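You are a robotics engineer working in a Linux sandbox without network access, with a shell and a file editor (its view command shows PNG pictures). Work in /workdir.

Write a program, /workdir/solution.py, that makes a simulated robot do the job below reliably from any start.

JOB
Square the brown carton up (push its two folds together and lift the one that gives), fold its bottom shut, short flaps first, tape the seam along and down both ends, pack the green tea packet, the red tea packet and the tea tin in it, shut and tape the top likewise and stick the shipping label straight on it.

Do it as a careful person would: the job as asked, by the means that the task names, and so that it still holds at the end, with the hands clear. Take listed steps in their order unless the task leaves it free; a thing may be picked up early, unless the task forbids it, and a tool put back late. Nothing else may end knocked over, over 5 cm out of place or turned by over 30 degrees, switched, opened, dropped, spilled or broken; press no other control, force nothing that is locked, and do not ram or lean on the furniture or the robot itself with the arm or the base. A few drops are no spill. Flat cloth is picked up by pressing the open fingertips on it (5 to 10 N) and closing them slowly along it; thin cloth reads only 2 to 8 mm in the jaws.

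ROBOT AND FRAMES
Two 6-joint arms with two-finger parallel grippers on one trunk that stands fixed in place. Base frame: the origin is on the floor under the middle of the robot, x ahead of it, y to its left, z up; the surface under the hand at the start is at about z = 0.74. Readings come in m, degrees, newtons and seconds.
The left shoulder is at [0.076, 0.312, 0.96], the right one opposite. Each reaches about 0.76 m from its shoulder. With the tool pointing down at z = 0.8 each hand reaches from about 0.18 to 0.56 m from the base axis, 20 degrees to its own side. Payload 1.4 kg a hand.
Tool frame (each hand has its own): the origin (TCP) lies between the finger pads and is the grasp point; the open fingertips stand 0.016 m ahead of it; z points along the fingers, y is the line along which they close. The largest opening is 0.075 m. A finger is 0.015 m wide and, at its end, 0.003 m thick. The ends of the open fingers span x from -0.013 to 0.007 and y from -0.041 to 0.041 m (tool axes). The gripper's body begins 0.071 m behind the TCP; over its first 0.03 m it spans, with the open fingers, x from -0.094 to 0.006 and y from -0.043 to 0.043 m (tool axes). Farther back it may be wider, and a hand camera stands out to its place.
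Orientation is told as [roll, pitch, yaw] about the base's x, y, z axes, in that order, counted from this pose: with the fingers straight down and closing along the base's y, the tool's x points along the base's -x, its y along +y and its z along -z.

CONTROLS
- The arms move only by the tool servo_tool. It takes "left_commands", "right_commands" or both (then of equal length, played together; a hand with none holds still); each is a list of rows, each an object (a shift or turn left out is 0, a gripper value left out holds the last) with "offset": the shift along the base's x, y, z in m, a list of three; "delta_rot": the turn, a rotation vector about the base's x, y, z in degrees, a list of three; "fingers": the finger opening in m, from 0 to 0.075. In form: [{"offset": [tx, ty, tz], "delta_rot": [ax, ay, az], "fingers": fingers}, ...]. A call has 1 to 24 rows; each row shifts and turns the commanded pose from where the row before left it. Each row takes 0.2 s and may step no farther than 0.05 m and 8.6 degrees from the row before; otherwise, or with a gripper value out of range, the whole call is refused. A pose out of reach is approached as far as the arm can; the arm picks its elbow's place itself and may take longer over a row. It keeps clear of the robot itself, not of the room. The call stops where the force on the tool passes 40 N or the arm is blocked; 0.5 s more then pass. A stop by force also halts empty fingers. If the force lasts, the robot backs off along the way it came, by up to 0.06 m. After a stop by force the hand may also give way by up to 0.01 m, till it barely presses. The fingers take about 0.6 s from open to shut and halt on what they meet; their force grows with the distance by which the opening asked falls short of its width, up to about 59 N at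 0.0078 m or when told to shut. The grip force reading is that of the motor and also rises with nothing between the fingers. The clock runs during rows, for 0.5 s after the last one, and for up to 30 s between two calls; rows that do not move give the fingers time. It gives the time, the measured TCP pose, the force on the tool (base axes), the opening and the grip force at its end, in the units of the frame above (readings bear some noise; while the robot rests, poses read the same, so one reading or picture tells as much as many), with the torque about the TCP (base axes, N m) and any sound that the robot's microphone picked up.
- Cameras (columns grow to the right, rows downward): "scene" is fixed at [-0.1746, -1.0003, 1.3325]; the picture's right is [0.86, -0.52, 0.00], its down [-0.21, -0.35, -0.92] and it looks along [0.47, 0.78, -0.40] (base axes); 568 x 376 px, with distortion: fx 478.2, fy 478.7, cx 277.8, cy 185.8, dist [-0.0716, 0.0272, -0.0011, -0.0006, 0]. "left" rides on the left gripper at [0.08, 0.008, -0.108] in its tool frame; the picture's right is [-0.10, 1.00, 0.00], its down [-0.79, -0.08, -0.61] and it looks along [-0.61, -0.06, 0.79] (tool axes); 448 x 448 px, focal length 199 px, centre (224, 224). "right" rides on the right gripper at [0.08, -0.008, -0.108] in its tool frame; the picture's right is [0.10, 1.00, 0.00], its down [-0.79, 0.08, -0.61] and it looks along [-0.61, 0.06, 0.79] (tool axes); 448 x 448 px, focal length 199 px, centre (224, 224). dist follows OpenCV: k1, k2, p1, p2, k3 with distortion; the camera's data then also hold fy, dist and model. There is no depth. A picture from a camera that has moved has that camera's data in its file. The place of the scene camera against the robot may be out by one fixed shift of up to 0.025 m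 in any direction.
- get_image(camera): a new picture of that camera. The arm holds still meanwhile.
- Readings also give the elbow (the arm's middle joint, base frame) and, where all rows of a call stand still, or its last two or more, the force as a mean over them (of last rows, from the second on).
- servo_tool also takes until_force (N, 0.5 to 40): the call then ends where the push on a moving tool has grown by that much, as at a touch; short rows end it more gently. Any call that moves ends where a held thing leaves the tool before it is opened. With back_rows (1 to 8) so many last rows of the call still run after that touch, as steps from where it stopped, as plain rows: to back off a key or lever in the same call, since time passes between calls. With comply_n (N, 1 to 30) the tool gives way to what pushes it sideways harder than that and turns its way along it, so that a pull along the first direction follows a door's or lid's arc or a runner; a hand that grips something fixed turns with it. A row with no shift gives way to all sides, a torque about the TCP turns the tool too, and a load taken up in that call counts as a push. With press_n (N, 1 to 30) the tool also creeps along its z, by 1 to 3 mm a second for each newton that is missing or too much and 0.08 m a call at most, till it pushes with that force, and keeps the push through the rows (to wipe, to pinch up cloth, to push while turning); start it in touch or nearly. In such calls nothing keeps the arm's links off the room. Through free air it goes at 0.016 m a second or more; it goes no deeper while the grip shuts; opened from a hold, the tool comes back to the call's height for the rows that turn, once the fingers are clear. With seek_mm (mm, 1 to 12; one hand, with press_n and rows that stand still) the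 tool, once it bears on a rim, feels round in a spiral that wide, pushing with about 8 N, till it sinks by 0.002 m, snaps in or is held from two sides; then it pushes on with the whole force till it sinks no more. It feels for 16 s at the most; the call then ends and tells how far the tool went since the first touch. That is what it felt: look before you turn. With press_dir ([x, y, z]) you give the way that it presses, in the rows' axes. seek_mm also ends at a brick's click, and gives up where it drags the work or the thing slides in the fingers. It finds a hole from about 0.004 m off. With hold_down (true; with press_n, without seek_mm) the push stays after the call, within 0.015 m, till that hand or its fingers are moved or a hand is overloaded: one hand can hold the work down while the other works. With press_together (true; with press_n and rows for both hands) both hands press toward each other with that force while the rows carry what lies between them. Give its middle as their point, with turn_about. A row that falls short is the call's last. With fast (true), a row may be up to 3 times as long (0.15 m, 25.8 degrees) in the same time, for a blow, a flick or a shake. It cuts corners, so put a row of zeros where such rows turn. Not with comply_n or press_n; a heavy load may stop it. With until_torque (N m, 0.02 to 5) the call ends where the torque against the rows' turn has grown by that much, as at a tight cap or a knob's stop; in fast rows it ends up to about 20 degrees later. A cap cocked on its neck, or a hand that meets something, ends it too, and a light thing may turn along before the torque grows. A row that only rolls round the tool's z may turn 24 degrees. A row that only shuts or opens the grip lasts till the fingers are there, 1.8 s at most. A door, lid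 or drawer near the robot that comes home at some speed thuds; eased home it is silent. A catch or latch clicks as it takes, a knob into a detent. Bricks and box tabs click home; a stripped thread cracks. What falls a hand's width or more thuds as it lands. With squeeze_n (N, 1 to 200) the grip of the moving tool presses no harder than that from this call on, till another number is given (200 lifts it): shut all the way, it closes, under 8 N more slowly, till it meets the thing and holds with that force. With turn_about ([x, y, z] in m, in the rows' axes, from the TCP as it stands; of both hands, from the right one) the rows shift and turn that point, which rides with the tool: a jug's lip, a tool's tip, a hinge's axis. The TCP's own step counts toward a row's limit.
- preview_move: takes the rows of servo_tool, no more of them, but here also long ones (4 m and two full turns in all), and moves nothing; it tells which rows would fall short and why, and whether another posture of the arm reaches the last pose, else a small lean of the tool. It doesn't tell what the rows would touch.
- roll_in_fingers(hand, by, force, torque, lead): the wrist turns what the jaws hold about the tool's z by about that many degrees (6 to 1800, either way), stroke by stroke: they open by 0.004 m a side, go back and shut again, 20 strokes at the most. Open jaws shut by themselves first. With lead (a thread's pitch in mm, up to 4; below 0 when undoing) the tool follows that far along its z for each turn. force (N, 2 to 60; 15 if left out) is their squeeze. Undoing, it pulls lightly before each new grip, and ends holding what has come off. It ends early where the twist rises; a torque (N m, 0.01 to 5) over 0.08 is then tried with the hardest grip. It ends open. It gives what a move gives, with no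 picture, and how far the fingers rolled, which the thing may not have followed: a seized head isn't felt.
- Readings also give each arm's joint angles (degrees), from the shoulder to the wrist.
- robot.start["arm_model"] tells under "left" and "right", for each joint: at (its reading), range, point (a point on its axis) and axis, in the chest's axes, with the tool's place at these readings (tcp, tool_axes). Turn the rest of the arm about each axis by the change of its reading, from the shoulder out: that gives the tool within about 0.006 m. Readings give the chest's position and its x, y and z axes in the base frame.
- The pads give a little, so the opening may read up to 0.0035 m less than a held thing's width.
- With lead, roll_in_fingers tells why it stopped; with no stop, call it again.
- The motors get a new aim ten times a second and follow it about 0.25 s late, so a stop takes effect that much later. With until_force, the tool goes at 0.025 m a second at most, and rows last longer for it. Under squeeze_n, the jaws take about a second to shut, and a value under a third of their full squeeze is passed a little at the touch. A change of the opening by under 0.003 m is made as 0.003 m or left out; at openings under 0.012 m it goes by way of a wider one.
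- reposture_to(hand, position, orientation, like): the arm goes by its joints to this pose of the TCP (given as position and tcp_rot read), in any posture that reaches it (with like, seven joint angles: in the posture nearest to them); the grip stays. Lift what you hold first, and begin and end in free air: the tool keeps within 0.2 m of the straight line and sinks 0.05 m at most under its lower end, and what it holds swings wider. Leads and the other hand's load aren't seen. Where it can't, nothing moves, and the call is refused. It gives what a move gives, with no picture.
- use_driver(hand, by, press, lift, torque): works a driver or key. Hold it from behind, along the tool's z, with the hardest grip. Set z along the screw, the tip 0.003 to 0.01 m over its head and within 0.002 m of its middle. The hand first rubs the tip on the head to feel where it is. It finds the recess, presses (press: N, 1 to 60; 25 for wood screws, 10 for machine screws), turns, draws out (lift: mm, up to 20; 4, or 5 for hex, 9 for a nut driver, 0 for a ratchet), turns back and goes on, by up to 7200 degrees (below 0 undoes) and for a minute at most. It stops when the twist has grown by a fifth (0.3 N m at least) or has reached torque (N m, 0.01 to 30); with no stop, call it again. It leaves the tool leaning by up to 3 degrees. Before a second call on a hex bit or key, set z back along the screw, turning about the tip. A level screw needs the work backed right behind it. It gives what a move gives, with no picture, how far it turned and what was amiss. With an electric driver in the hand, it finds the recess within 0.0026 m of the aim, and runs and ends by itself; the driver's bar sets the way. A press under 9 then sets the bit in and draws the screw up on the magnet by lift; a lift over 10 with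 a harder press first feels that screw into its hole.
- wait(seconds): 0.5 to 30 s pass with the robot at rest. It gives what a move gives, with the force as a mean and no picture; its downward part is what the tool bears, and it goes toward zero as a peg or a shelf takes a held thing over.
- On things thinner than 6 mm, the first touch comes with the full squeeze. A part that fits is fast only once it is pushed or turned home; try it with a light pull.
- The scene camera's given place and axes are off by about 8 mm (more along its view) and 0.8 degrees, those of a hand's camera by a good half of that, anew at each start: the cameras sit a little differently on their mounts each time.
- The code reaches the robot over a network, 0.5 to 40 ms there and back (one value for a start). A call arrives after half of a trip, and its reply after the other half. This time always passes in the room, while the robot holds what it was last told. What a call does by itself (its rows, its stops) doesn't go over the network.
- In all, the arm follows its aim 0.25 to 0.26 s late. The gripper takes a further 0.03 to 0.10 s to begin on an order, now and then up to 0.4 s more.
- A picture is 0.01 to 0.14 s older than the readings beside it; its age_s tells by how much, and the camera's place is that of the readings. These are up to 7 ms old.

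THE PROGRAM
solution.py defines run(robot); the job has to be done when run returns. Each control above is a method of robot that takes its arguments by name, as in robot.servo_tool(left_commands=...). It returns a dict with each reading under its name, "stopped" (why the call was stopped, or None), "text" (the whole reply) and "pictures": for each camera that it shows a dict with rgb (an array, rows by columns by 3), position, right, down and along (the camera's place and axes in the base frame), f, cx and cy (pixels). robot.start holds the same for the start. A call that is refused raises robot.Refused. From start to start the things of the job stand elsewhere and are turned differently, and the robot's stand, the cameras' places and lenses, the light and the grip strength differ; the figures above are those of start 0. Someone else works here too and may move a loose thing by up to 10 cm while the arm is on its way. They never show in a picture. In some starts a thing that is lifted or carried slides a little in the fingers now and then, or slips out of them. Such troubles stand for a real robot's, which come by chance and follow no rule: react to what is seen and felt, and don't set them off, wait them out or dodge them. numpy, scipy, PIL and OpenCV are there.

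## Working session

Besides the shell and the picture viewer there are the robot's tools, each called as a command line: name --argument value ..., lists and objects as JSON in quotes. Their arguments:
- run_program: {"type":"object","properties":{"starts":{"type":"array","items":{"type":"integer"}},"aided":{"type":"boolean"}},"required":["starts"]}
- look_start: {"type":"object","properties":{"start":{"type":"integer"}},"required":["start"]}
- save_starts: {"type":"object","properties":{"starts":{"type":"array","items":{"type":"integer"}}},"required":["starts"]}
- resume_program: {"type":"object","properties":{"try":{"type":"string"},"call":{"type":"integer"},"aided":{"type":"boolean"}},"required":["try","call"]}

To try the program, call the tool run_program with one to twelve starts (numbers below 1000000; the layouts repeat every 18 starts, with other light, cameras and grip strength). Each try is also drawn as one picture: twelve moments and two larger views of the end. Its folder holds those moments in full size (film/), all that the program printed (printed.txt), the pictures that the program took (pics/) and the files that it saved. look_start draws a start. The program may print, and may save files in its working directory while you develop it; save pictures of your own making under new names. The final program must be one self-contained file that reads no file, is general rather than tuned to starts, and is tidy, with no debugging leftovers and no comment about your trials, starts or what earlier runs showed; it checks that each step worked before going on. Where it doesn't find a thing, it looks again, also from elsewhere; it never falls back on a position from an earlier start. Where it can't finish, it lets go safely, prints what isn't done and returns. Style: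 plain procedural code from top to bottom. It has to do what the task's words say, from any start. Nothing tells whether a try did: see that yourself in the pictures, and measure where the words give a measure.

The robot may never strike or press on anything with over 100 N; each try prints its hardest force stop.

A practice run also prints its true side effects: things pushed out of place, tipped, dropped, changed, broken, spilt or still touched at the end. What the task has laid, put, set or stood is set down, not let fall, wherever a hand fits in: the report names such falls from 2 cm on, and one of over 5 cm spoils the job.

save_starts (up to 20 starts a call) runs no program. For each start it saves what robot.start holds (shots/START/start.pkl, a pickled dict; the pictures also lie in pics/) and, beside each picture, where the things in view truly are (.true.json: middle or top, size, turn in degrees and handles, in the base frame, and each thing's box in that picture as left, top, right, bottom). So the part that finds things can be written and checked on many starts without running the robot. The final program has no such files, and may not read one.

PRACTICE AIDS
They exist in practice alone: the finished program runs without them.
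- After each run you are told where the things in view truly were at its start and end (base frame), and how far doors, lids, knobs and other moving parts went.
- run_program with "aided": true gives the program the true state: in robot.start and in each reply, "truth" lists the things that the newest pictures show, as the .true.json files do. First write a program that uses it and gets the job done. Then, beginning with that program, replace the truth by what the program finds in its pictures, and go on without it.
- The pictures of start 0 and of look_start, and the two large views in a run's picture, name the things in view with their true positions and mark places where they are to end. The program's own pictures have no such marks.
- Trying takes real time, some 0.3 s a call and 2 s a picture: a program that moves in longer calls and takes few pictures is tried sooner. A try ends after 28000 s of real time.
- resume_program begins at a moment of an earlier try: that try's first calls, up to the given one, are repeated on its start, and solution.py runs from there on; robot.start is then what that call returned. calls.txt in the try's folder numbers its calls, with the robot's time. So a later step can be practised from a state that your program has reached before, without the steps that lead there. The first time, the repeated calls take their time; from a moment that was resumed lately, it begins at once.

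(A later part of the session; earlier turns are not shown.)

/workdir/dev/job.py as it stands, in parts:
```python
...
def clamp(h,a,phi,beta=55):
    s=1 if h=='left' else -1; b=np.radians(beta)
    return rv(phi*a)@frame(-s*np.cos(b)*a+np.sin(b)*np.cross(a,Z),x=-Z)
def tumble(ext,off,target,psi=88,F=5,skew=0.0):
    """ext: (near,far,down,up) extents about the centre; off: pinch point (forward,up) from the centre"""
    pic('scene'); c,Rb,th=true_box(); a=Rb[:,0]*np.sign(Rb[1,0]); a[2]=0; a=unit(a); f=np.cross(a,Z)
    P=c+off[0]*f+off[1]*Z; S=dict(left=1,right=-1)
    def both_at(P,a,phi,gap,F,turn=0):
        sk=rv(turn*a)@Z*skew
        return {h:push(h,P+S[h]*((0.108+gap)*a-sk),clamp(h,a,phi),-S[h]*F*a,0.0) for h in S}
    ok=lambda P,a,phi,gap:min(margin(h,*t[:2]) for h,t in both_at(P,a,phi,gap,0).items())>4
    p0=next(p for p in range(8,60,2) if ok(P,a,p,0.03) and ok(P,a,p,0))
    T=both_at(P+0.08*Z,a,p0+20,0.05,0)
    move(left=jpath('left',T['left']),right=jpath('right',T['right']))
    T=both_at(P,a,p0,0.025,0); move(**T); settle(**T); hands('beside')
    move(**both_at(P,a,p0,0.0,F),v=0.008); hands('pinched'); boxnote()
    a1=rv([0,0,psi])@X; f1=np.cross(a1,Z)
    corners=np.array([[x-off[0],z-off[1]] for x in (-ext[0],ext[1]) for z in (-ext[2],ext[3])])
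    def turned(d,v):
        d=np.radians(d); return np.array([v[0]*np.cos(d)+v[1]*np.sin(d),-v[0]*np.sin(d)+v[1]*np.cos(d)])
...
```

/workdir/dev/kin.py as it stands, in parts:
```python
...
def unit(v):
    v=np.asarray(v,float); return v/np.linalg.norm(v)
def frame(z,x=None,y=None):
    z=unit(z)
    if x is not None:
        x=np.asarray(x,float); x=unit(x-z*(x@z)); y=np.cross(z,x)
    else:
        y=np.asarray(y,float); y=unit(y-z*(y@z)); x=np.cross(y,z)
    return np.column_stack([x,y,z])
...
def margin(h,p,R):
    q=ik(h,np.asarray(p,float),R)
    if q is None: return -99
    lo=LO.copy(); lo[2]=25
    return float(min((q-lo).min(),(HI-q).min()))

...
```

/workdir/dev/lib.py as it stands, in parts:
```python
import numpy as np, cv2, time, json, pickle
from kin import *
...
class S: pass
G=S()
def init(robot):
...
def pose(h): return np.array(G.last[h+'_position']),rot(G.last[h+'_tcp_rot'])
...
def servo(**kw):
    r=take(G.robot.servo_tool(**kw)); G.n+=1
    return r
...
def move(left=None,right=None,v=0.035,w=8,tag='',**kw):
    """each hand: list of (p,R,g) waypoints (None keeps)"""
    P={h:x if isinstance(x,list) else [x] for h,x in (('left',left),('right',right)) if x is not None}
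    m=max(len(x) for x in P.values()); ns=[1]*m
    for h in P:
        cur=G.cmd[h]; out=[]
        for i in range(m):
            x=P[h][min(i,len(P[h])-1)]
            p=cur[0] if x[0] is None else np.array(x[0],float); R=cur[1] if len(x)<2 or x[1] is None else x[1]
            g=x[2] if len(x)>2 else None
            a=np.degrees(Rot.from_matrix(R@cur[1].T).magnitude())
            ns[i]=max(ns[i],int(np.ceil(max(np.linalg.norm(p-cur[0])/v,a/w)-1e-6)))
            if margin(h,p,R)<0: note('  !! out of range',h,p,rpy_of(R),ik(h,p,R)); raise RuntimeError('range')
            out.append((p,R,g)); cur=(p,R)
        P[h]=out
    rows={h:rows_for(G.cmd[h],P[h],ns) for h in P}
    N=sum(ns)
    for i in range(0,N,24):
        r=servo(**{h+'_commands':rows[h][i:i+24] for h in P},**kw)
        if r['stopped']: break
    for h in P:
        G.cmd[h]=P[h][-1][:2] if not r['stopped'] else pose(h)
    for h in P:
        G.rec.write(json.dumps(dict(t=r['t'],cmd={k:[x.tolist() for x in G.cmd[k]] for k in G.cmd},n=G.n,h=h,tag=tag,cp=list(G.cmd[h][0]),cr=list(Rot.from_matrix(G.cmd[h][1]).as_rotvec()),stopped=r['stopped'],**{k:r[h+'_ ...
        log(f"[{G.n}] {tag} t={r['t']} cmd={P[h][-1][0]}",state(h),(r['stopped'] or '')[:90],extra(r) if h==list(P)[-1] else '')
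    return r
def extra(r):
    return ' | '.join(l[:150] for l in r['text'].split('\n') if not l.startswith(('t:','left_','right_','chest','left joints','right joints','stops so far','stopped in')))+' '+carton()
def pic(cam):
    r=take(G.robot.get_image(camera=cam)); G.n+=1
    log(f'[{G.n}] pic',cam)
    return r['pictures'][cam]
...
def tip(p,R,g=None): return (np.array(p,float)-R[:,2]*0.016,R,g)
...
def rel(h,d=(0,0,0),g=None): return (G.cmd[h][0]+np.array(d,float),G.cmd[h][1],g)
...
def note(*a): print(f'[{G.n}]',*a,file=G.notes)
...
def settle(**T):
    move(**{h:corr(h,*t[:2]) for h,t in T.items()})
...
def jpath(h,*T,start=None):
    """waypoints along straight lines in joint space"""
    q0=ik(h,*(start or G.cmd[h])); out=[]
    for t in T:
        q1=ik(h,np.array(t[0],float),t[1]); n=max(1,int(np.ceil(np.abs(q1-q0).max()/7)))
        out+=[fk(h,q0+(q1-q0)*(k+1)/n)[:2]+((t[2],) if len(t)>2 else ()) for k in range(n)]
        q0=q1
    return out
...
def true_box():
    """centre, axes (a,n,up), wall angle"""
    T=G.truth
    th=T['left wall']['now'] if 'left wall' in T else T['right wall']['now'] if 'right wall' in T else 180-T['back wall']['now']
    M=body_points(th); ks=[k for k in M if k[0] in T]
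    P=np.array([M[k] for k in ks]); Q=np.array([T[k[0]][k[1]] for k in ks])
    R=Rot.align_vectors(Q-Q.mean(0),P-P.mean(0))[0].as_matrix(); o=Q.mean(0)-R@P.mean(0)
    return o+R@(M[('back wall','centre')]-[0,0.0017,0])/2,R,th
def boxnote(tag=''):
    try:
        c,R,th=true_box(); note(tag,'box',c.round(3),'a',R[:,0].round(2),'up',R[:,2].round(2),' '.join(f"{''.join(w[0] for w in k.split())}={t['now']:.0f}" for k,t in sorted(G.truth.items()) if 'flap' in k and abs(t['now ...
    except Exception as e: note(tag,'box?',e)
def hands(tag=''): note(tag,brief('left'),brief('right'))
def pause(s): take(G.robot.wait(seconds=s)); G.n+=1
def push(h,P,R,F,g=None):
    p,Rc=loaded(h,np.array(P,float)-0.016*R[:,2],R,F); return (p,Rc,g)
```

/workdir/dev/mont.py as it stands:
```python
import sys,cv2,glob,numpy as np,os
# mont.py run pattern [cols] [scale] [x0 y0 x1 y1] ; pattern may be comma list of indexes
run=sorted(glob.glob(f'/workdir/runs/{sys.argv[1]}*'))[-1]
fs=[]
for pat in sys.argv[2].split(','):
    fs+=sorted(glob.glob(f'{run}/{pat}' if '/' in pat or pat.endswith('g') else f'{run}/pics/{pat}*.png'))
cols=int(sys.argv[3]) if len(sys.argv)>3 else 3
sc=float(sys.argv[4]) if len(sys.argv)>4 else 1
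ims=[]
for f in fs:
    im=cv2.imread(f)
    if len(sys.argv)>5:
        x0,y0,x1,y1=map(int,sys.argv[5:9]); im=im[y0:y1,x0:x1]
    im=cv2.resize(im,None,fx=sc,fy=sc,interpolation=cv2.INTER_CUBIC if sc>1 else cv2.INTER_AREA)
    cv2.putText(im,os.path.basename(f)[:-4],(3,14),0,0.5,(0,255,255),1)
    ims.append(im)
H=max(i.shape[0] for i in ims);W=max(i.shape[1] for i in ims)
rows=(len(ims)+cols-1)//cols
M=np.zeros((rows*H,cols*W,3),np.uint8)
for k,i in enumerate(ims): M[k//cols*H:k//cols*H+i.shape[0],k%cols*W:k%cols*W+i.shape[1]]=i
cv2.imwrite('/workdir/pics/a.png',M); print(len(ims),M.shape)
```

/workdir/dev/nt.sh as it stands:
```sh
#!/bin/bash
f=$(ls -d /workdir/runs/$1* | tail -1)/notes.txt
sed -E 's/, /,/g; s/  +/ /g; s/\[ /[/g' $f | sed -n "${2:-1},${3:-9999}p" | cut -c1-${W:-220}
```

View /workdir/pics/b.png

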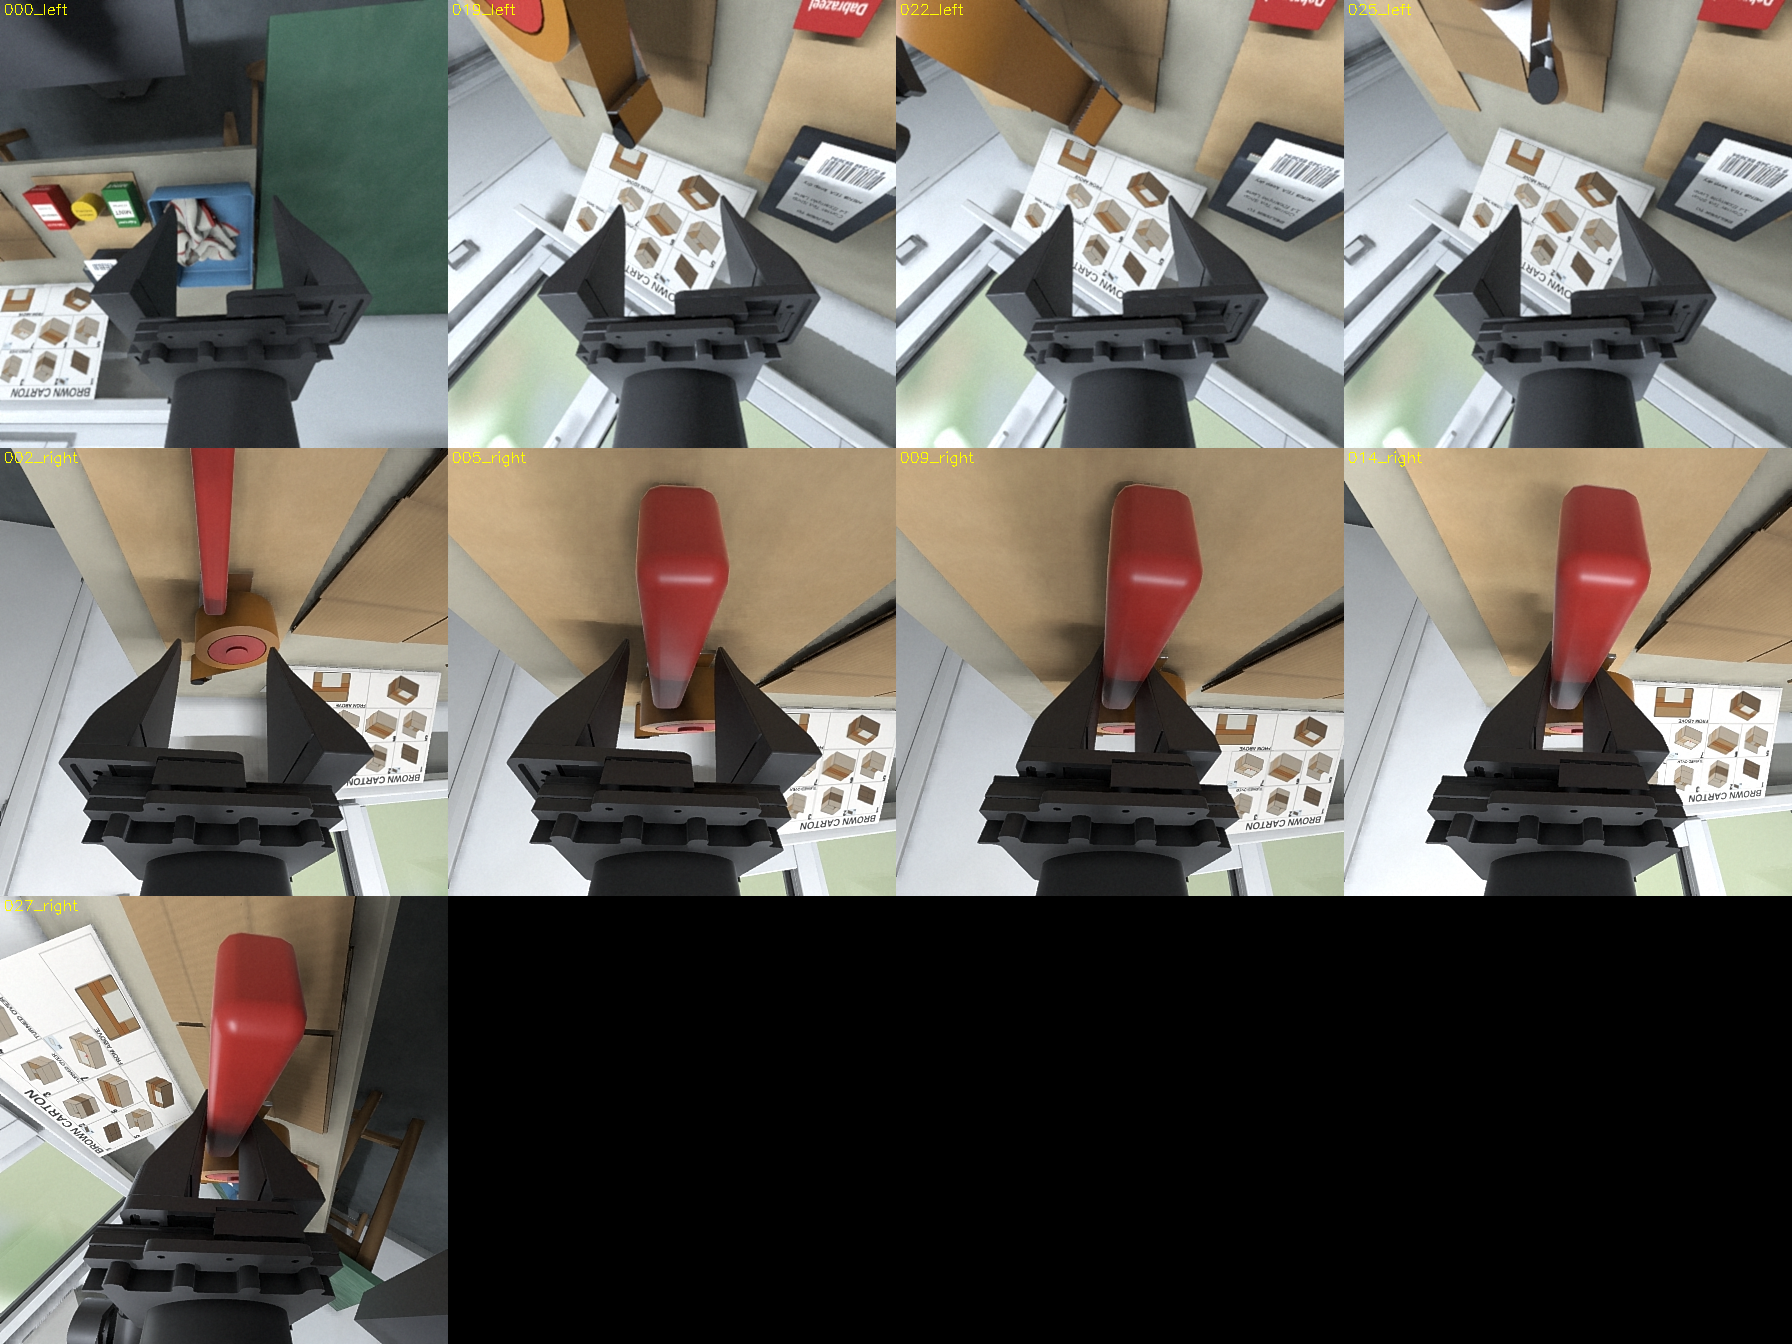

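View /workdir/pics/a.png

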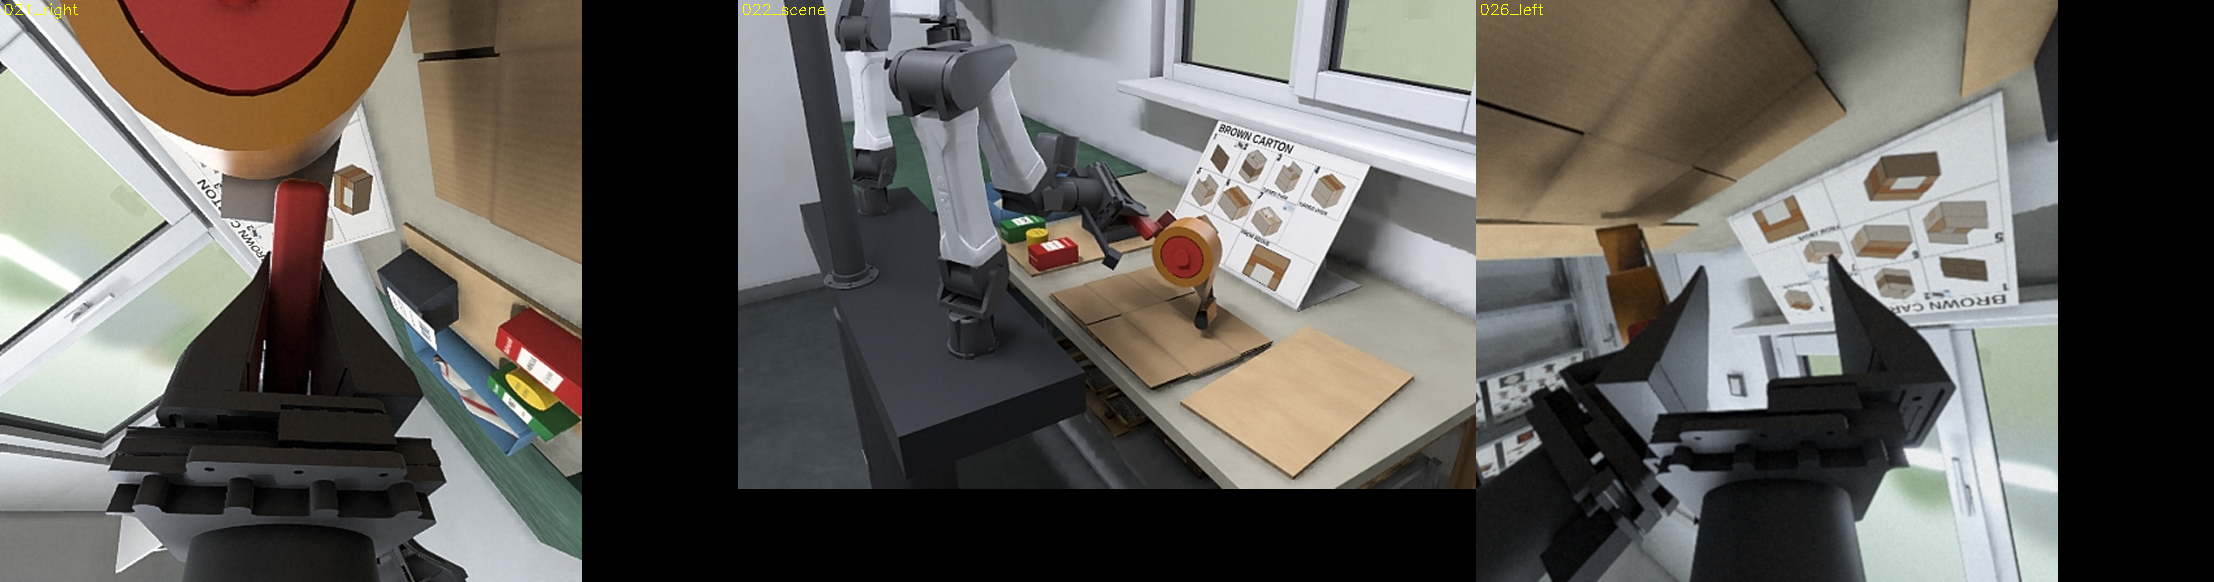

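```bash
cd /workdir; grep -h "held thing" runs/0*/log.txt | cut -c1-330 | head -4; python3 - <<'E'
import re
s=open('dev/lib.py').read()
old=s[s.index("    for i in range(0,N,24):"):s.index("    for h in P:\n        G.rec.write")]
new='''    for i in range(0,N,24):
        r=servo(**{h+'_commands':rows[h][i:i+24] for h in P},**kw)
        if r['stopped']: break
    for h in P:
        G.cmd[h]=P[h][-1][:2] if not r['stopped'] else pose(h)
    if r['stopped'] and 'held thing' in r['stopped']:
        note('  (stop)',r['stopped'][:80])
        k=i+int(re.search(r'row (\\d+)',r['stopped']).group(1)); j=min(int(np.searchsorted(np.cumsum(ns),k)),m-1)
        return move(**{h:P[h][j:] for h in P},v=v,w=w,tag=tag,**kw)
    if r['stopped'] and 'until_force' not in kw: note('  STOP',r['stopped'][:120])
'''
s=s.replace(old,new).replace("import numpy as np, cv2,","import re, numpy as np, cv2,")
open('dev/lib.py','w').write(s)
s=open('dev/job.py').read()
s=s.replace("""    ok=lambda P,a,phi,gap:min(margin(h,*t[:2]) for h,t in both_at(P,a,phi,gap,0).items())>4
""","""    ok=lambda P,a,phi,gap:min(margin(h,*tip(P+S[h]*(0.108+gap)*a,clamp(h,a,phi))[:2]) for h in S)>6
""")
open('dev/job.py','w').write(s)
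E
cat > solution.py <<'E'
import sys; sys.path.insert(0,'/workdir/dev')
from job import *
def run(robot):
    init(robot)
    hands()
    move(left=[rel('left',[0,0,0.1]),rel('left',[0,0.03,0.18])]); hands()
    tumble((0.128,0.128,0.078,0.078),(0,0.03),(0.44,-0.18),skew=0.005)
E
```

```text
[14]  t=60.5 cmd=[0.3958 0.1457 0.9084] l p=[0.4191, 0.0414, 0.8261] r=[-34.6, -8.0, 15.0] F=[-0.4, 0.2, -1.2] g=0.0/39.4 stopped in row 5 (right hand): the held thing left the tool; the commanded pose is now the  lw=92.6 C=[[0.431, -0.128, 0.742], -89.0, 0]
[10]  t=59.5 cmd=[ 0.4255 -0.0044  0.9784] l p=[0.425, -0.0506, 0.8341] r=[-33.8, -7.4, 14.7] F=[-0.1, -0.3, 0.9] g=0.0/39.4 stopped in row 4 (right hand): the held thing left the tool; the commanded pose is now the  lw=91.5 C=[[0.433, -0.169, 0.742], -89.0, 0]
```

resume_program --try "020_start0" --call 58 --aided true

```text
start 0: the program ran to its end; ended at 168 s after 14 calls; force stops 1, the hardest at 40 N; side effects: none; picture: runs/021_start0/film.png
truly, at the start (base frame, m): brown carton middle [0.43, -0.141, 0.742], turned -91.0 degrees; tea packet middle [0.379, 0.246, 0.768], turned -91.0 degrees; brown carton inside top [0.385, -0.141, 0.818], turned -91.0 degrees; tea packet middle [0.376, 0.084, 0.768], turned -91.0 degrees; tea tin middle [0.378, 0.165, 0.768], turned -91.0 degrees; shipping label middle [0.548, 0.162, 0.823], turned -91.0 degrees; brown carton left bottom flap middle [0.345, -0.11, 0.748], turned to 0.0 degrees (shut 90.0, open 0.0); brown carton front bottom flap middle [0.341, -0.14, 0.742], turned to 0.0 degrees (shut 90.0, open 0.0); brown carton left wall middle [0.43, -0.111, 0.748], turned to 2.0 degrees (shut 90.0, open 0.0); brown carton back bottom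 flap middle [0.339, -0.29, 0.751], turned to 0.0 degrees (shut 90.0, open 0.0); brown carton left top flap middle [0.515, -0.112, 0.748], turned to 0.0 degrees (shut 90.0, open 0.0); brown carton back wall middle [0.427, -0.291, 0.751], turned to 178.0 degrees (shut 90.0, open 0.0); brown carton right bottom flap middle [0.342, -0.32, 0.744], turned to -0.0 degrees (shut 90.0, open 0.0); brown carton front top flap middle [0.519, -0.143, 0.742], turned to 0.0 degrees (shut 90.0, open 0.0); brown carton right wall middle [0.427, -0.321, 0.744], turned to 2.0 degrees (shut 90.0, open 0.0); brown carton back top flap middle [0.516, -0.292, 0.751], turned to 0.0 degrees (shut 90.0, open 0.0)
truly, at the end (base frame, m): brown carton middle [0.475, -0.169, 0.742], turned -89.0 degrees; tea packet middle [0.379, 0.246, 0.768], turned -91.0 degrees; brown carton inside top [0.431, -0.17, 0.818], turned -89.0 degrees; tea packet middle [0.377, 0.084, 0.768], turned -91.0 degrees; tea tin middle [0.378, 0.165, 0.768], turned -91.0 degrees; shipping label middle [0.548, 0.162, 0.823], turned -91.0 degrees; brown carton left wall middle [0.474, -0.071, 0.818], turned to 83.3 degrees (shut 90.0, open 0.0); brown carton right wall middle [0.478, -0.285, 0.818], turned to 83.3 degrees (shut 90.0, open 0.0); brown carton left bottom flap middle [0.389, -0.073, 0.818], turned to -0.0 degrees (shut 90.0, open 0.0); brown carton right bottom flap middle [0.393, -0.286, 0.818], turned to 0.0 degrees (shut 90.0, open 0.0); brown carton back wall middle [0.476, -0.186, 0.894], turned to 96.7 degrees (shut 90.0, open 0.0); brown carton left top flap middle [0.558, -0.069, 0.818], turned to -0.0 degrees (shut 90.0, open 0.0); brown carton back bottom flap middle [0.387, -0.188, 0.894],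 turned to 0.0 degrees (shut 90.0, open 0.0); brown carton right top flap middle [0.563, -0.283, 0.818], turned to 0.0 degrees (shut 90.0, open 0.0); brown carton back top flap middle [0.565, -0.185, 0.894], turned to 0.0 degrees (shut 90.0, open 0.0); red tape gun middle [0.499, -0.506, 0.777], turned 9.0 degrees
truly, parts that move: brown carton left bottom flap turns from 90 (shut) to 0 (open) degrees: 0 at the start, 0 to 0 on the way, -0 at the end; brown carton front bottom flap turns from 90 (shut) to 0 (open) degrees: 0 at the start, 0 to 0.6 on the way, 0.6 at the end; brown carton left wall turns from 90 (shut) to 0 (open) degrees: 2 at the start, 2 to 135 on the way, 83.3 at the end; brown carton back bottom flap turns from 90 (shut) to 0 (open) degrees: 0 at the start, 0 to 0 on the way, 0 at the end; brown carton left top flap turns from 90 (shut) to 0 (open) degrees: 0 at the start, 0 to 0 on the way, -0 at the end; brown carton back wall turns from 90 (shut) to 0 (open) degrees: 178 at the start, 45 to 178 on the way, 96.7 at the end; brown carton right bottom flap turns from 90 (shut) to 0 (open) degrees: -0 at the start, -0 to -0 on the way, 0 at the end; brown carton front top flap turns from 90 (shut) to 0 (open) degrees: 0 at the start, 0 to 0.5 on the way, 0.5 at the end
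```

```bash
cd /workdir; dev/nt.sh 021; python3 dev/mont.py 021 '*_scene' 2 1.3
```

```text
[0] resumed None
[0] l tip=[0.4272 -0.0212 0.8042] r=[-26 -8 14] F=[1 0 0] r tip=[0.4366 -0.2411 0.9156] r=[5 -14 -9] F=[0 0 0]
[1] l tip=[0.4357 0.0019 0.9862] r=[-28 -9 15] F=[0 0 -2] r tip=[0.4366 -0.2411 0.9156] r=[5 -14 -9] F=[0 0 -1]
[5] beside l tip=[0.4385 -0.1216 0.8491] r=[-41 -83 8] F=[0 0 2] r tip=[0.4473 -0.388 0.8585] r=[26 -83 11] F=[-2 1 3]
[6] pinched l tip=[0.4405 -0.1492 0.858 ] r=[-53 -83 19] F=[-2 10 4] r tip=[0.4425 -0.3608 0.8551] r=[32 -82 5] F=[1 -8 -2]
[6] box [0.445 -0.253 0.819] a [-0.02 1. 0. ] up [1. 0.02 -0. ] th 91.5
[6] phi 8 86
[8] turned l tip=[0.4412 -0.0752 0.9101] r=[-35 -4 -1] F=[-7 6 -2] r tip=[0.4444 -0.287 0.9133] r=[36 -5 -2] F=[-6 -2 -1]
[8] box [0.435 -0.178 0.881] a [-0.05 1. -0.07] up [0.95 0.02 -0.3 ] th 83.9
[10] down l tip=[0.4708 -0.0776 0.8725] r=[-36 -4 -1] F=[-9 7 -2] r tip=[0.4725 -0.2884 0.8724] r=[36 -4 -2] F=[-7 -2 0]
[10] box [0.476 -0.177 0.84 ] a [-0.03 1. -0.09] up [1. 0.03 0.05] th 79.6
[12] let go box [0.476 -0.178 0.818] a [-0.02 1. -0. ] up [1. 0.02 0. ] th 83.3
[14] box [0.476 -0.178 0.818] a [-0.02 1. -0. ] up [1. 0.02 0. ] th 83.3
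4 (978, 1476, 3)
```

View /workdir/pics/a.png

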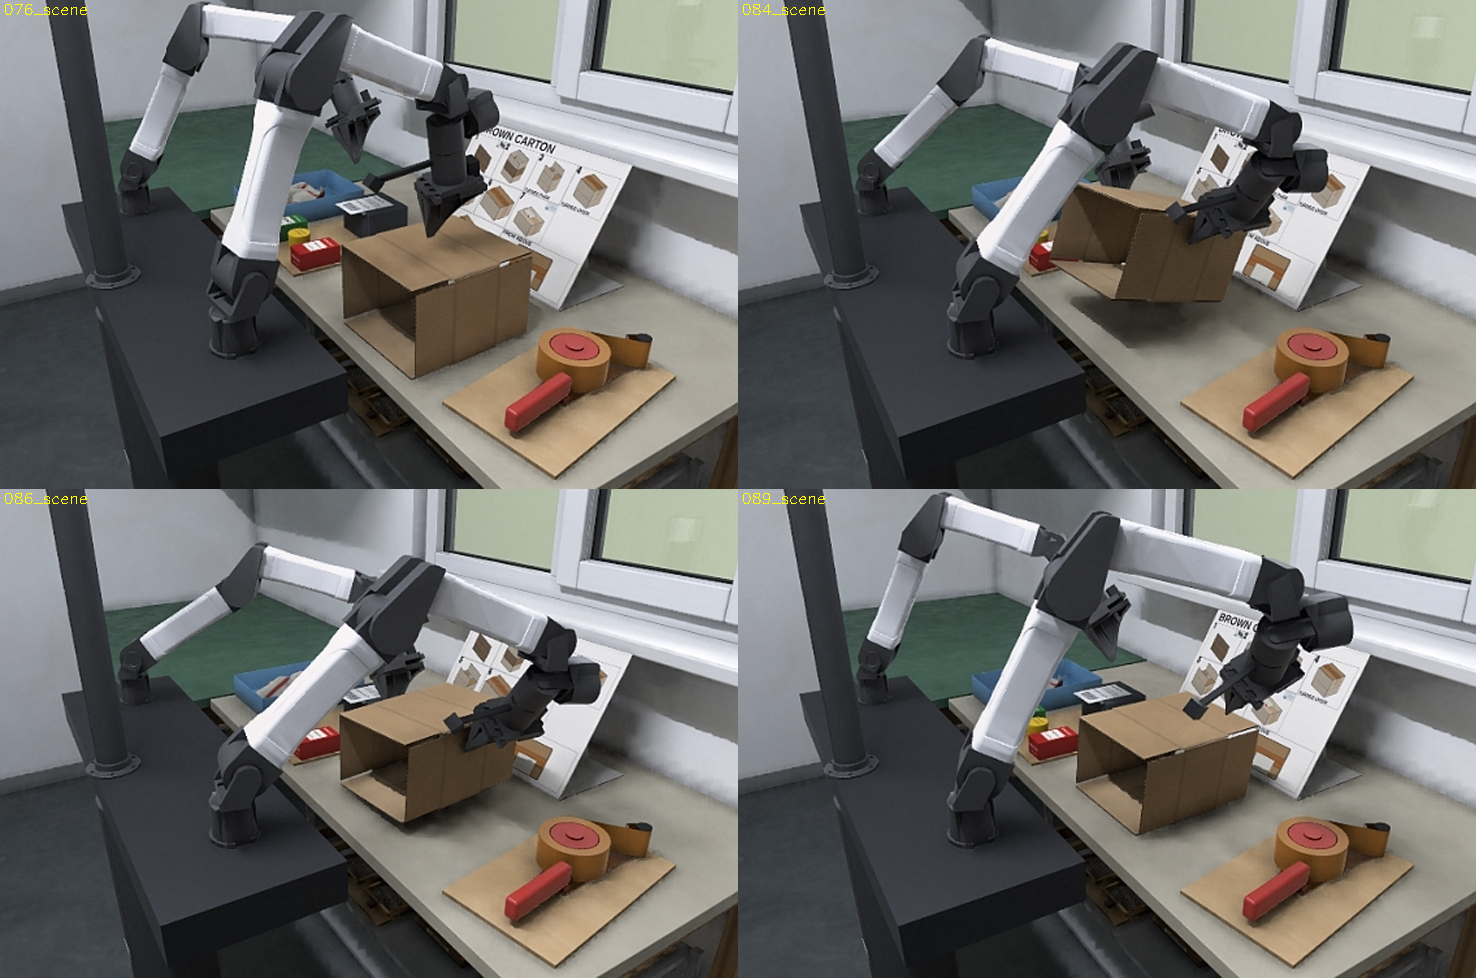

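```bash
cd /workdir; dev/nt.sh 020 | grep box | sed -E 's/a \[.*up \[[^]]*\]//' | head -20; dev/nt.sh 019 | grep box | sed -E 's/a \[.*up \[[^]]*\]//' | tail -14
```

```text
[6] shifted box [0.442 -0.229 0.795]  th 43.1
[9] 92 box [0.432 -0.171 0.82 ]  th 94.0
[10] left off box [0.433 -0.167 0.819]  th 91.5
[11] 100 box [0.433 -0.157 0.818]  th 97.9
[12] 110 box [0.433 -0.151 0.816]  th 103.0
[13] 120 box [0.433 -0.144 0.815]  th 108.0
[14] 130 box [0.433 -0.167 0.805]  th 125.5
[15] 135 box [0.43 -0.164 0.796]  th 135.0
[17] held box [0.43 -0.164 0.796]  th 135.0
[18] up box [0.439 -0.214 0.806]  th 123.7
[19] free box [0.441 -0.252 0.819]  th 92.8
[20] free box [0.441 -0.252 0.819]  th 92.6
[21] free box [0.441 -0.252 0.819]  th 92.6
[26] box [0.447 -0.247 0.82 ]  th 92.8
[21] held box [0.431 -0.091 0.802]  th 135.0
[22] up box [0.436 -0.122 0.815]  th 108.0
[23] free box [0.438 -0.14 0.818]  th 93.5
[24] free box [0.439 -0.15 0.818]  th 85.8
[27] down box [0.437 -0.094 0.808]  th 59.4
[29] held box [0.438 -0.099 0.802]  th 51.7
[30] up box [0.438 -0.098 0.804]  th 53.2
[31] free box [0.438 -0.096 0.805]  th 55.1
[32] free box [0.438 -0.095 0.805]  th 55.4
[35] down box [0.438 -0.108 0.793]  th 41.4
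[37] held box [0.438 -0.111 0.789]  th 37.0
[38] up box [0.438 -0.098 0.803]  th 52.2
[39] free box [0.438 -0.098 0.803]  th 52.3
[40] free box [0.438 -0.098 0.803]  th 52.3
```

```bash
cd /workdir; python3 - <<'E'
s=open('dev/job.py').read()
s=s[:s.index("def tumble")]
s+='''def tumble(ext,off,target,psi=88,F=5,skew=0.0,ph=(35,80),box=None):
    """ext: (near,far,down,up) extents about the centre; off: pinch point (forward,up) from the centre"""
    if box is None:
        pic('scene'); c,Rb,th=true_box(); a=Rb[:,0]*np.sign(Rb[1,0]); a[2]=0; a=unit(a)
    else: c,a=box
    f=np.cross(a,Z)
    P=c+off[0]*f+off[1]*Z; S=dict(left=1,right=-1)
    def both_at(P,a,phi,gap,F,turn=0):
        sk=rv(turn*a)@Z*skew
        return {h:push(h,P+S[h]*((0.108+gap)*a-sk),clamp(h,a,phi),-S[h]*F*a,0.0) for h in S}
    p0,p1=ph
    T=both_at(P+0.1*Z,a,p0+10,0.05,0)
    move(left=jpath('left',T['left']),right=jpath('right',T['right']))
    T=both_at(P,a,p0,0.02,0); move(**T); settle(**T); hands('beside')
    E={h:G.cmd[h][0]-T[h][0] for h in S}
    def go(W,**kw): move(**{h:[(w[h][0]+E[h],)+w[h][1:] for w in W] for h in S},**kw)
    go([both_at(P,a,p0,0.0,F)],v=0.008); hands('pinched'); boxnote()
    a1=rv([0,0,psi])@X; f1=np.cross(a1,Z)
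    corners=np.array([[x-off[0],z-off[1]] for x in (-ext[0],ext[1]) for z in (-ext[2],ext[3])])
    def turned(d,v):
        d=np.radians(d); return np.array([v[0]*np.cos(d)+v[1]*np.sin(d),-v[0]*np.sin(d)+v[1]*np.cos(d)])
    height=lambda d:0.74-min(turned(d,k)[1] for k in corners)
    Q=np.array([*target,0])+turned(90,off)[0]*f1; top=max(height(d) for d in range(91))+0.015
    W=[]
    for k in np.linspace(0,1,7)[1:]:
        p=P+(Q-P)*k; p[2]=P[2]+(top-P[2])*k
        W.append(both_at(p,unit(a+(a1-a)*k),p0+(p1-p0)*k,0,F,90*k))
    go(W,v=0.012,w=4); hands('turned'); boxnote(); pic('scene')
    Q=Q+height(90)*Z
    go([both_at(Q,a1,p1,0,F,90)],v=0.006); hands('down'); boxnote(); pic('scene')
    go([both_at(Q,a1,p1,0.025,0,90)],v=0.008); boxnote('let go')
    go([both_at(Q+0.08*Z,a1,p1-25,0.06,0,90)]); pic('scene'); boxnote()
'''
open('dev/job.py','w').write(s)
E
cat > solution.py <<'E'
import sys; sys.path.insert(0,'/workdir/dev')
from job import *
def run(robot):
    init(robot)
    move(left=[rel('left',[0,0,0.1]),rel('left',[0,0.03,0.18])],right=rel('right',[0,0,0.03])); hands()
    tumble((0.128,0.128,0.078,0.078),(-0.033,0.0),(0.42,-0.18),skew=0.004,ph=(35,70))
E
```

```text
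(no output)
```

resume_program --try "020_start0" --call 58 --aided true

```text
start 0: the program ran to its end; ended at 165 s after 13 calls; force stops 0; side effects: none; picture: runs/022_start0/film.png
truly, at the start (base frame, m): brown carton middle [0.43, -0.141, 0.742], turned -91.0 degrees; tea packet middle [0.379, 0.246, 0.768], turned -91.0 degrees; brown carton inside top [0.385, -0.141, 0.818], turned -91.0 degrees; tea packet middle [0.376, 0.084, 0.768], turned -91.0 degrees; tea tin middle [0.378, 0.165, 0.768], turned -91.0 degrees; shipping label middle [0.548, 0.162, 0.823], turned -91.0 degrees; brown carton left bottom flap middle [0.345, -0.11, 0.748], turned to 0.0 degrees (shut 90.0, open 0.0); brown carton front bottom flap middle [0.341, -0.14, 0.742], turned to 0.0 degrees (shut 90.0, open 0.0); brown carton left wall middle [0.43, -0.111, 0.748], turned to 2.0 degrees (shut 90.0, open 0.0); brown carton back bottom flap middle [0.339, -0.29, 0.751], turned to 0.0 degrees (shut 90.0, open 0.0); brown carton left top flap middle [0.515, -0.112, 0.748], turned to 0.0 degrees (shut 90.0, open 0.0); brown carton back wall middle [0.427, -0.291, 0.751], turned to 178.0 degrees (shut 90.0, open 0.0); brown carton right bottom flap middle [0.342, -0.32, 0.744], turned to -0.0 degrees (shut 90.0, open 0.0); brown carton front top flap middle [0.519, -0.143, 0.742], turned to 0.0 degrees (shut 90.0, open 0.0); brown carton right wall middle [0.427, -0.321, 0.744], turned to 2.0 degrees (shut 90.0, open 0.0); brown carton back top flap middle [0.516, -0.292, 0.751], turned to 0.0 degrees (shut 90.0, open 0.0)
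truly, at the end (base frame, m): brown carton middle [0.345, -0.178, 0.866], turned -90.0 degrees; tea packet middle [0.379, 0.246, 0.768], turned -91.0 degrees; brown carton inside top [0.421, -0.177, 0.911], turned -90.0 degrees; tea packet middle [0.377, 0.084, 0.768], turned -91.0 degrees; tea tin middle [0.378, 0.165, 0.768], turned -91.0 degrees; shipping label middle [0.548, 0.162, 0.823], turned -91.0 degrees; brown carton left bottom flap middle [0.421, -0.073, 0.951], turned to -0.0 degrees (shut 90.0, open 0.0); brown carton right bottom flap middle [0.422, -0.287, 0.951], turned to 0.0 degrees (shut 90.0, open 0.0); brown carton left wall middle [0.421, -0.073, 0.866], turned to 87.9 degrees (shut 90.0, open 0.0); brown carton right wall middle [0.422, -0.287, 0.866], turned to 87.9 degrees (shut 90.0, open 0.0); brown carton front bottom flap middle [0.345, -0.178, 0.955], turned to 0.1 degrees (shut 90.0, open 0.0); brown carton back bottom flap middle [0.498, -0.182, 0.955], turned to 0.0 degrees (shut 90.0, open 0.0); brown carton left top flap middle [0.421, -0.073, 0.782], turned to -0.0 degrees (shut 90.0, open 0.0); brown carton right top flap middle [0.422, -0.287, 0.782], turned to 0.0 degrees (shut 90.0, open 0.0); brown carton back wall middle [0.498, -0.182, 0.866], turned to 92.1 degrees (shut 90.0, open 0.0); red tape gun middle [0.499, -0.506, 0.777], turned 9.0 degrees
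truly, parts that move: brown carton left bottom flap turns from 90 (shut) to 0 (open) degrees: 0 at the start, 0 to 0 on the way, -0 at the end; brown carton front bottom flap turns from 90 (shut) to 0 (open) degrees: 0 at the start, 0 to 0.1 on the way, 0.1 at the end; brown carton left wall turns from 90 (shut) to 0 (open) degrees: 2 at the start, 2 to 92.6 on the way, 87.9 at the end; brown carton back bottom flap turns from 90 (shut) to 0 (open) degrees: 0 at the start, 0 to 0 on the way, 0 at the end; brown carton left top flap turns from 90 (shut) to 0 (open) degrees: 0 at the start, 0 to 0 on the way, -0 at the end; brown carton back wall turns from 90 (shut) to 0 (open) degrees: 178 at the start, 87.4 to 178 on the way, 92.1 at the end; brown carton right bottom flap turns from 90 (shut) to 0 (open) degrees: -0 at the start, -0 to -0 on the way, 0 at the end; brown carton front top flap turns from 90 (shut) to 0 (open) degrees: 0 at the start, 0 to 1 on the way, 1 at the end
```

```bash
cd /workdir; dev/nt.sh 022; python3 dev/mont.py 022 '*_scene' 4 0.9
```

```text
[0] resumed None
[1] l tip=[0.4357 0.0019 0.9862] r=[-28 -9 15] F=[0 0 -2] r tip=[0.4383 -0.2411 0.9448] r=[5 -14 -9] F=[-1 0 -1]
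[5] beside l tip=[0.4063 -0.1287 0.8192] r=[-37 -56 3] F=[-1 3 3] r tip=[0.4177 -0.3853 0.8231] r=[33 -56 4] F=[0 0 1]
[6] pinched l tip=[0.4124 -0.152 0.8296] r=[-38 -56 4] F=[-2 10 4] r tip=[0.4198 -0.3632 0.8234] r=[35 -56 3] F=[-2 -7 0]
[6] box [0.446 -0.252 0.819] a [-0.04 1. 0. ] up [1. 0.04 -0. ] th 91.7
[7] turned l tip=[0.4243 -0.076 0.9386] r=[-36 -20 -2] F=[-5 7 -1] r tip=[0.4297 -0.2887 0.9365] r=[36 -22 -2] F=[-4 -4 -2]
[7] box [0.426 -0.179 0.905] a [0. 1. 0.] up [0.16 0. -0.99] th 88.1
[9] down l tip=[0.4212 -0.0747 0.9067] r=[-35 -19 -2] F=[0 4 1] r tip=[0.428 -0.2872 0.9058] r=[36 -20 -2] F=[0 -4 1]
[9] box [0.421 -0.178 0.874] a [-0. 1. -0.] up [0.09 -0. -1. ] ftf=1 th 88.1
[11] let go box [0.421 -0.18 0.866] a [-0.01 1. 0. ] up [-0. 0. -1.] ftf=1 th 87.9
[13] box [0.421 -0.18 0.866] a [-0.01 1. 0. ] up [-0. 0. -1.] th 87.9
4 (338, 2044, 3)
```

View /workdir/pics/a.png

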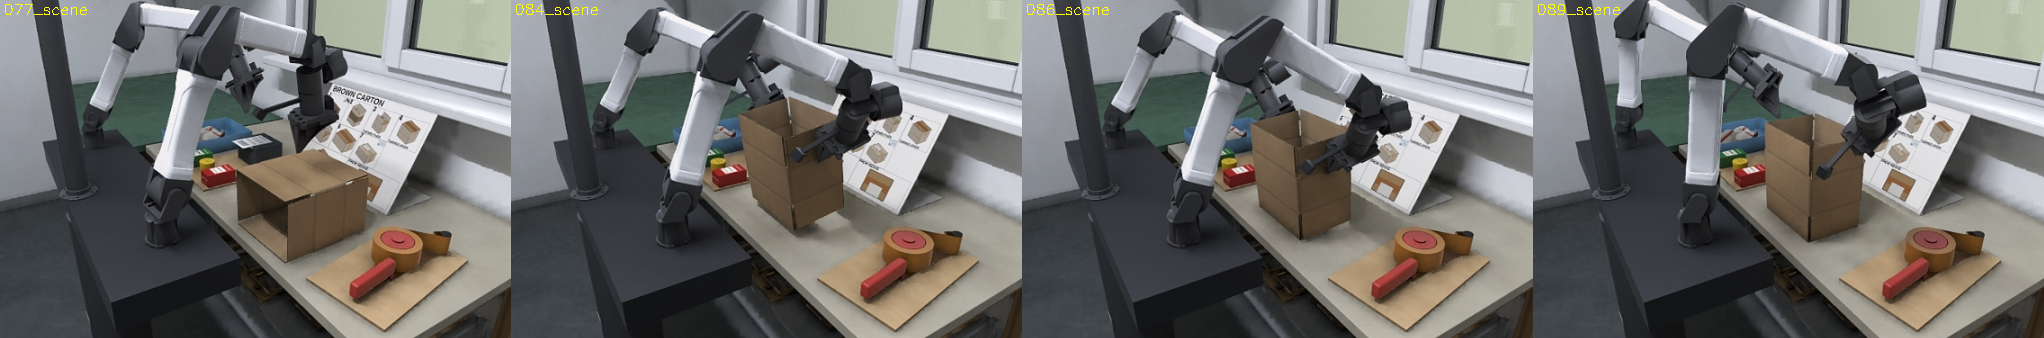

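```bash
cd /workdir; tail -2 runs/022_start0/calls.txt; cat >> dev/job.py <<'E'
SIDE=dict(left=1,right=-1)
def standing():
    pic('scene'); c,Rb,th=true_box(); a=Rb[:,0]*np.sign(Rb[1,0]); a[2]=0; a=unit(a)
    return c,a,np.cross(a,Z)
def poke(h,a,gam,fwd=0):
    s=SIDE[h]; g=np.radians(gam)
    return rv(-fwd*a)@frame(-s*a*np.sin(g)-Z*np.cos(g),x=s*a)
def fold_short(hold=20,end=140):
    c,a,f=standing()
    def at(t,r,out=0,gam=32,F=0):
        t=np.radians(t); T={}
        for h,s in SIDE.items():
            w=Z*np.cos(t)-s*a*np.sin(t); n=s*a*np.cos(t)+Z*np.sin(t)
            T[h]=push(h,c+0.047*Z+s*0.105*a+r*w+(0.004+out)*n,poke(h,a,gam,10),-F*n,0.0)
        return T
    T=at(0,0.075,0.05); move(**{h:jpath(h,T[h]) for h in T})
    T=at(0,0.055,0.015); move(**T); settle(**T); hands('beside')
    E={h:G.cmd[h][0]-T[h][0] for h in T}
    def go(W,**kw): move(**{h:[(w[h][0]+E[h],)+w[h][1:] for w in W] for h in SIDE},**kw)
    for t in (0,30,60,90,115,end):
        go([at(t,np.interp(t,[0,90,140],[0.055,0.05,0.045]),F=2)],v=0.012); boxnote(t); hands()
    pic('scene'); pause(hold)
    go([at(t,0.045) for t in (115,90,70)]+[at(60,0.05,0.02),at(0,0.11,0.02)],v=0.012); pic('scene'); boxnote('free'); pause(3); boxnote()
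def fold_long(hold=10):
    c,a,f=standing(); D=dict(left=-f,right=f)
    def at(t,r,out=0,F=0):
        t=np.radians(t); T={}
        for h,s in SIDE.items():
            w=Z*np.cos(t)-D[h]*np.sin(t); n=D[h]*np.cos(t)+Z*np.sin(t)
            R=rv([0,0,25])@poke(h,a,50)
            T[h]=push(h,c+0.0505*Z+0.075*D[h]+r*w+(0.005+out)*n+0.005*s*a,R,-F*n,0.0)
        return T
    T=at(0,0.11,0.03); move(**{h:jpath(h,T[h]) for h in T})
    T=at(0,0.055,0.015); move(**T); settle(**T); hands('beside')
    E={h:G.cmd[h][0]-T[h][0] for h in T}
    def go(W,**kw): move(**{h:[(w[h][0]+E[h],)+w[h][1:] for w in W] for h in SIDE},**kw)
    for t in (0,30,60,80,92):
        go([at(t,np.interp(t,[0,90],[0.055,0.04]),F=3)],v=0.012); boxnote(t); hands()
    pic('scene'); pause(hold)
    go([at(t,0.045) for t in (70,50,30)]+[at(20,0.05,0.02),at(0,0.11,0.03)],v=0.012); pic('scene'); boxnote('free'); pause(3); boxnote()
E
cat > /tmp/t.py <<'E'
import sys; sys.path.insert(0,'/workdir/dev')
from job import *
c=np.array([0.42,-0.18,0.866]); a=Y; f=X
for h,s in SIDE.items():
    for fw in (0,10,20):
        print(h,fw,[round(margin(h,*tip(c+s*y*a+z*Z,poke(h,a,32,fw))[:2])) for y,z in ((0.16,0.12),(0.11,0.1),(0.07,0.015),(0.13,0.16))])
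    for yaw in (0,15,25):
      for gam in (40,50):
        print(h,yaw,gam,[round(margin(h,*tip(c-s*y*f+z*Z,rv([0,0,yaw])@poke(h,a,gam))[:2])) for y,z in ((0.11,0.16),(0.095,0.1),(0.035,0.055))], (rv([0,0,yaw])@poke(h,a,gam))[:,2].round(2))
E
python3 /tmp/t.py
```

```text
70 164.7 s servo_tool
71 164.7 s get_image
left 0 [18, 20, 30, -99]
left 10 [33, 35, 46, 21]
left 20 [47, 49, 59, 36]
left 0 40 [16, 34, 25] [ 0.   -0.64 -0.77]
left 0 50 [43, 53, 46] [ 0.   -0.77 -0.64]
left 15 40 [26, 41, 35] [ 0.17 -0.62 -0.77]
left 15 50 [50, 60, 55] [ 0.2  -0.74 -0.64]
left 25 40 [28, 43, 38] [ 0.27 -0.58 -0.77]
left 25 50 [51, 62, 58] [ 0.32 -0.69 -0.64]
right 0 [-7, 4, 26, -14]
right 10 [6, 17, 26, 0]
right 20 [6, 17, 26, 13]
right 0 40 [-99, 2, 23] [ 0.    0.64 -0.77]
right 0 50 [-99, 3, 24] [ 0.    0.77 -0.64]
right 15 40 [-99, -99, 6] [-0.17  0.62 -0.77]
right 15 50 [-99, -99, 0] [-0.2   0.74 -0.64]
right 25 40 [-99, -99, -5] [-0.27  0.58 -0.77]
right 25 50 [-99, -99, -15] [-0.32  0.69 -0.64]
```

```bash
cd /workdir; python3 - <<'E'
s=open('dev/job.py').read()
s=s.replace('''def poke(h,a,gam,fwd=0):
    s=SIDE[h]; g=np.radians(gam)
    return rv(-fwd*a)@frame(-s*a*np.sin(g)-Z*np.cos(g),x=s*a)''','''def poke(h,a,gam,fwd=0,roll=0):
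    s=SIDE[h]; g=np.radians(gam)
    return rv(-fwd*a)@frame(-s*a*np.sin(g)-Z*np.cos(g),x=s*a)@rv([0,0,-s*roll])''')
open('dev/job.py','w').write(s)
E
cat > /tmp/t.py <<'E'
import sys; sys.path.insert(0,'/workdir/dev')
from job import *
a=Y; f=X
print(poke('right',a,32,10,15)[:,0],poke('left',a,32,10,15)[:,0])
for c in ([0.36,-0.14,0.866],[0.42,-0.18,0.866],[0.48,-0.33,0.866]):
  c=np.array(c); print(c)
  for h,s in SIDE.items():
    print(h,[[round(margin(h,*tip(c+s*y*a+z*Z,poke(h,a,32,fw,ro))[:2])) for y,z in ((0.16,0.12),(0.11,0.1),(0.07,0.015),(0.13,0.16))] for fw,ro in ((10,0),(15,15),(25,15))])
    for d in (1,-1):
        print(h,'far' if d>0 else 'near',[[round(margin(h,*tip(c+d*y*f+z*Z,poke(h,a,50,fw,ro))[:2])) for y,z in ((0.11,0.16),(0.095,0.1),(0.035,0.055))] for fw,ro in ((0,30),(15,30),(30,30))])
E
python3 /tmp/t.py
```

```text
[-0.166  -0.8192 -0.549 ] [-0.166   0.8192 -0.549 ]
[ 0.36  -0.14   0.866]
left [[39, 44, 61, 30], [43, 48, 65, 34], [54, 59, 67, 45]]
left far [[-99, 5, 48], [3, 36, 63], [36, 54, 73]]
left near [[55, 62, 58], [63, 70, 69], [71, 61, 63]]
right [[11, 23, 35, 6], [16, 28, 46, 11], [27, 39, 36, 22]]
right far [[0, 19, 36], [26, 40, 41], [42, 42, 43]]
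right near [[19, 32, 39], [31, 41, 42], [43, 31, 30]]
[ 0.42  -0.18   0.866]
left [[33, 35, 46, 21], [38, 41, 50, 26], [52, 54, 61, 41]]
left far [[-99, -99, -6], [-99, -99, 32], [-99, 18, 51]]
left near [[39, 50, 40], [51, 61, 55], [62, 72, 68]]
right [[6, 17, 26, 0], [11, 23, 41, 6], [21, 32, 41, 19]]
right far [[-99, -4, 21], [7, 26, 38], [37, 38, 38]]
right near [[8, 21, 29], [22, 36, 38], [37, 39, 39]]
[ 0.48  -0.33   0.866]
left [[-99, -99, -99, -99], [-99, -99, -99, -99], [-99, -99, -99, -99]]
left far [[-99, -99, -99], [-99, -99, -99], [-99, -99, -99]]
left near [[-99, -99, -99], [-99, -99, -99], [-99, -99, -99]]
right [[-99, -11, 2, -99], [-99, -4, 16, -99], [-4, 8, 14, -9]]
right far [[-99, -99, -99], [-99, -99, 2], [-99, 8, 26]]
right near [[-25, -11, -8], [-13, 1, 10], [-2, 11, 19]]
```

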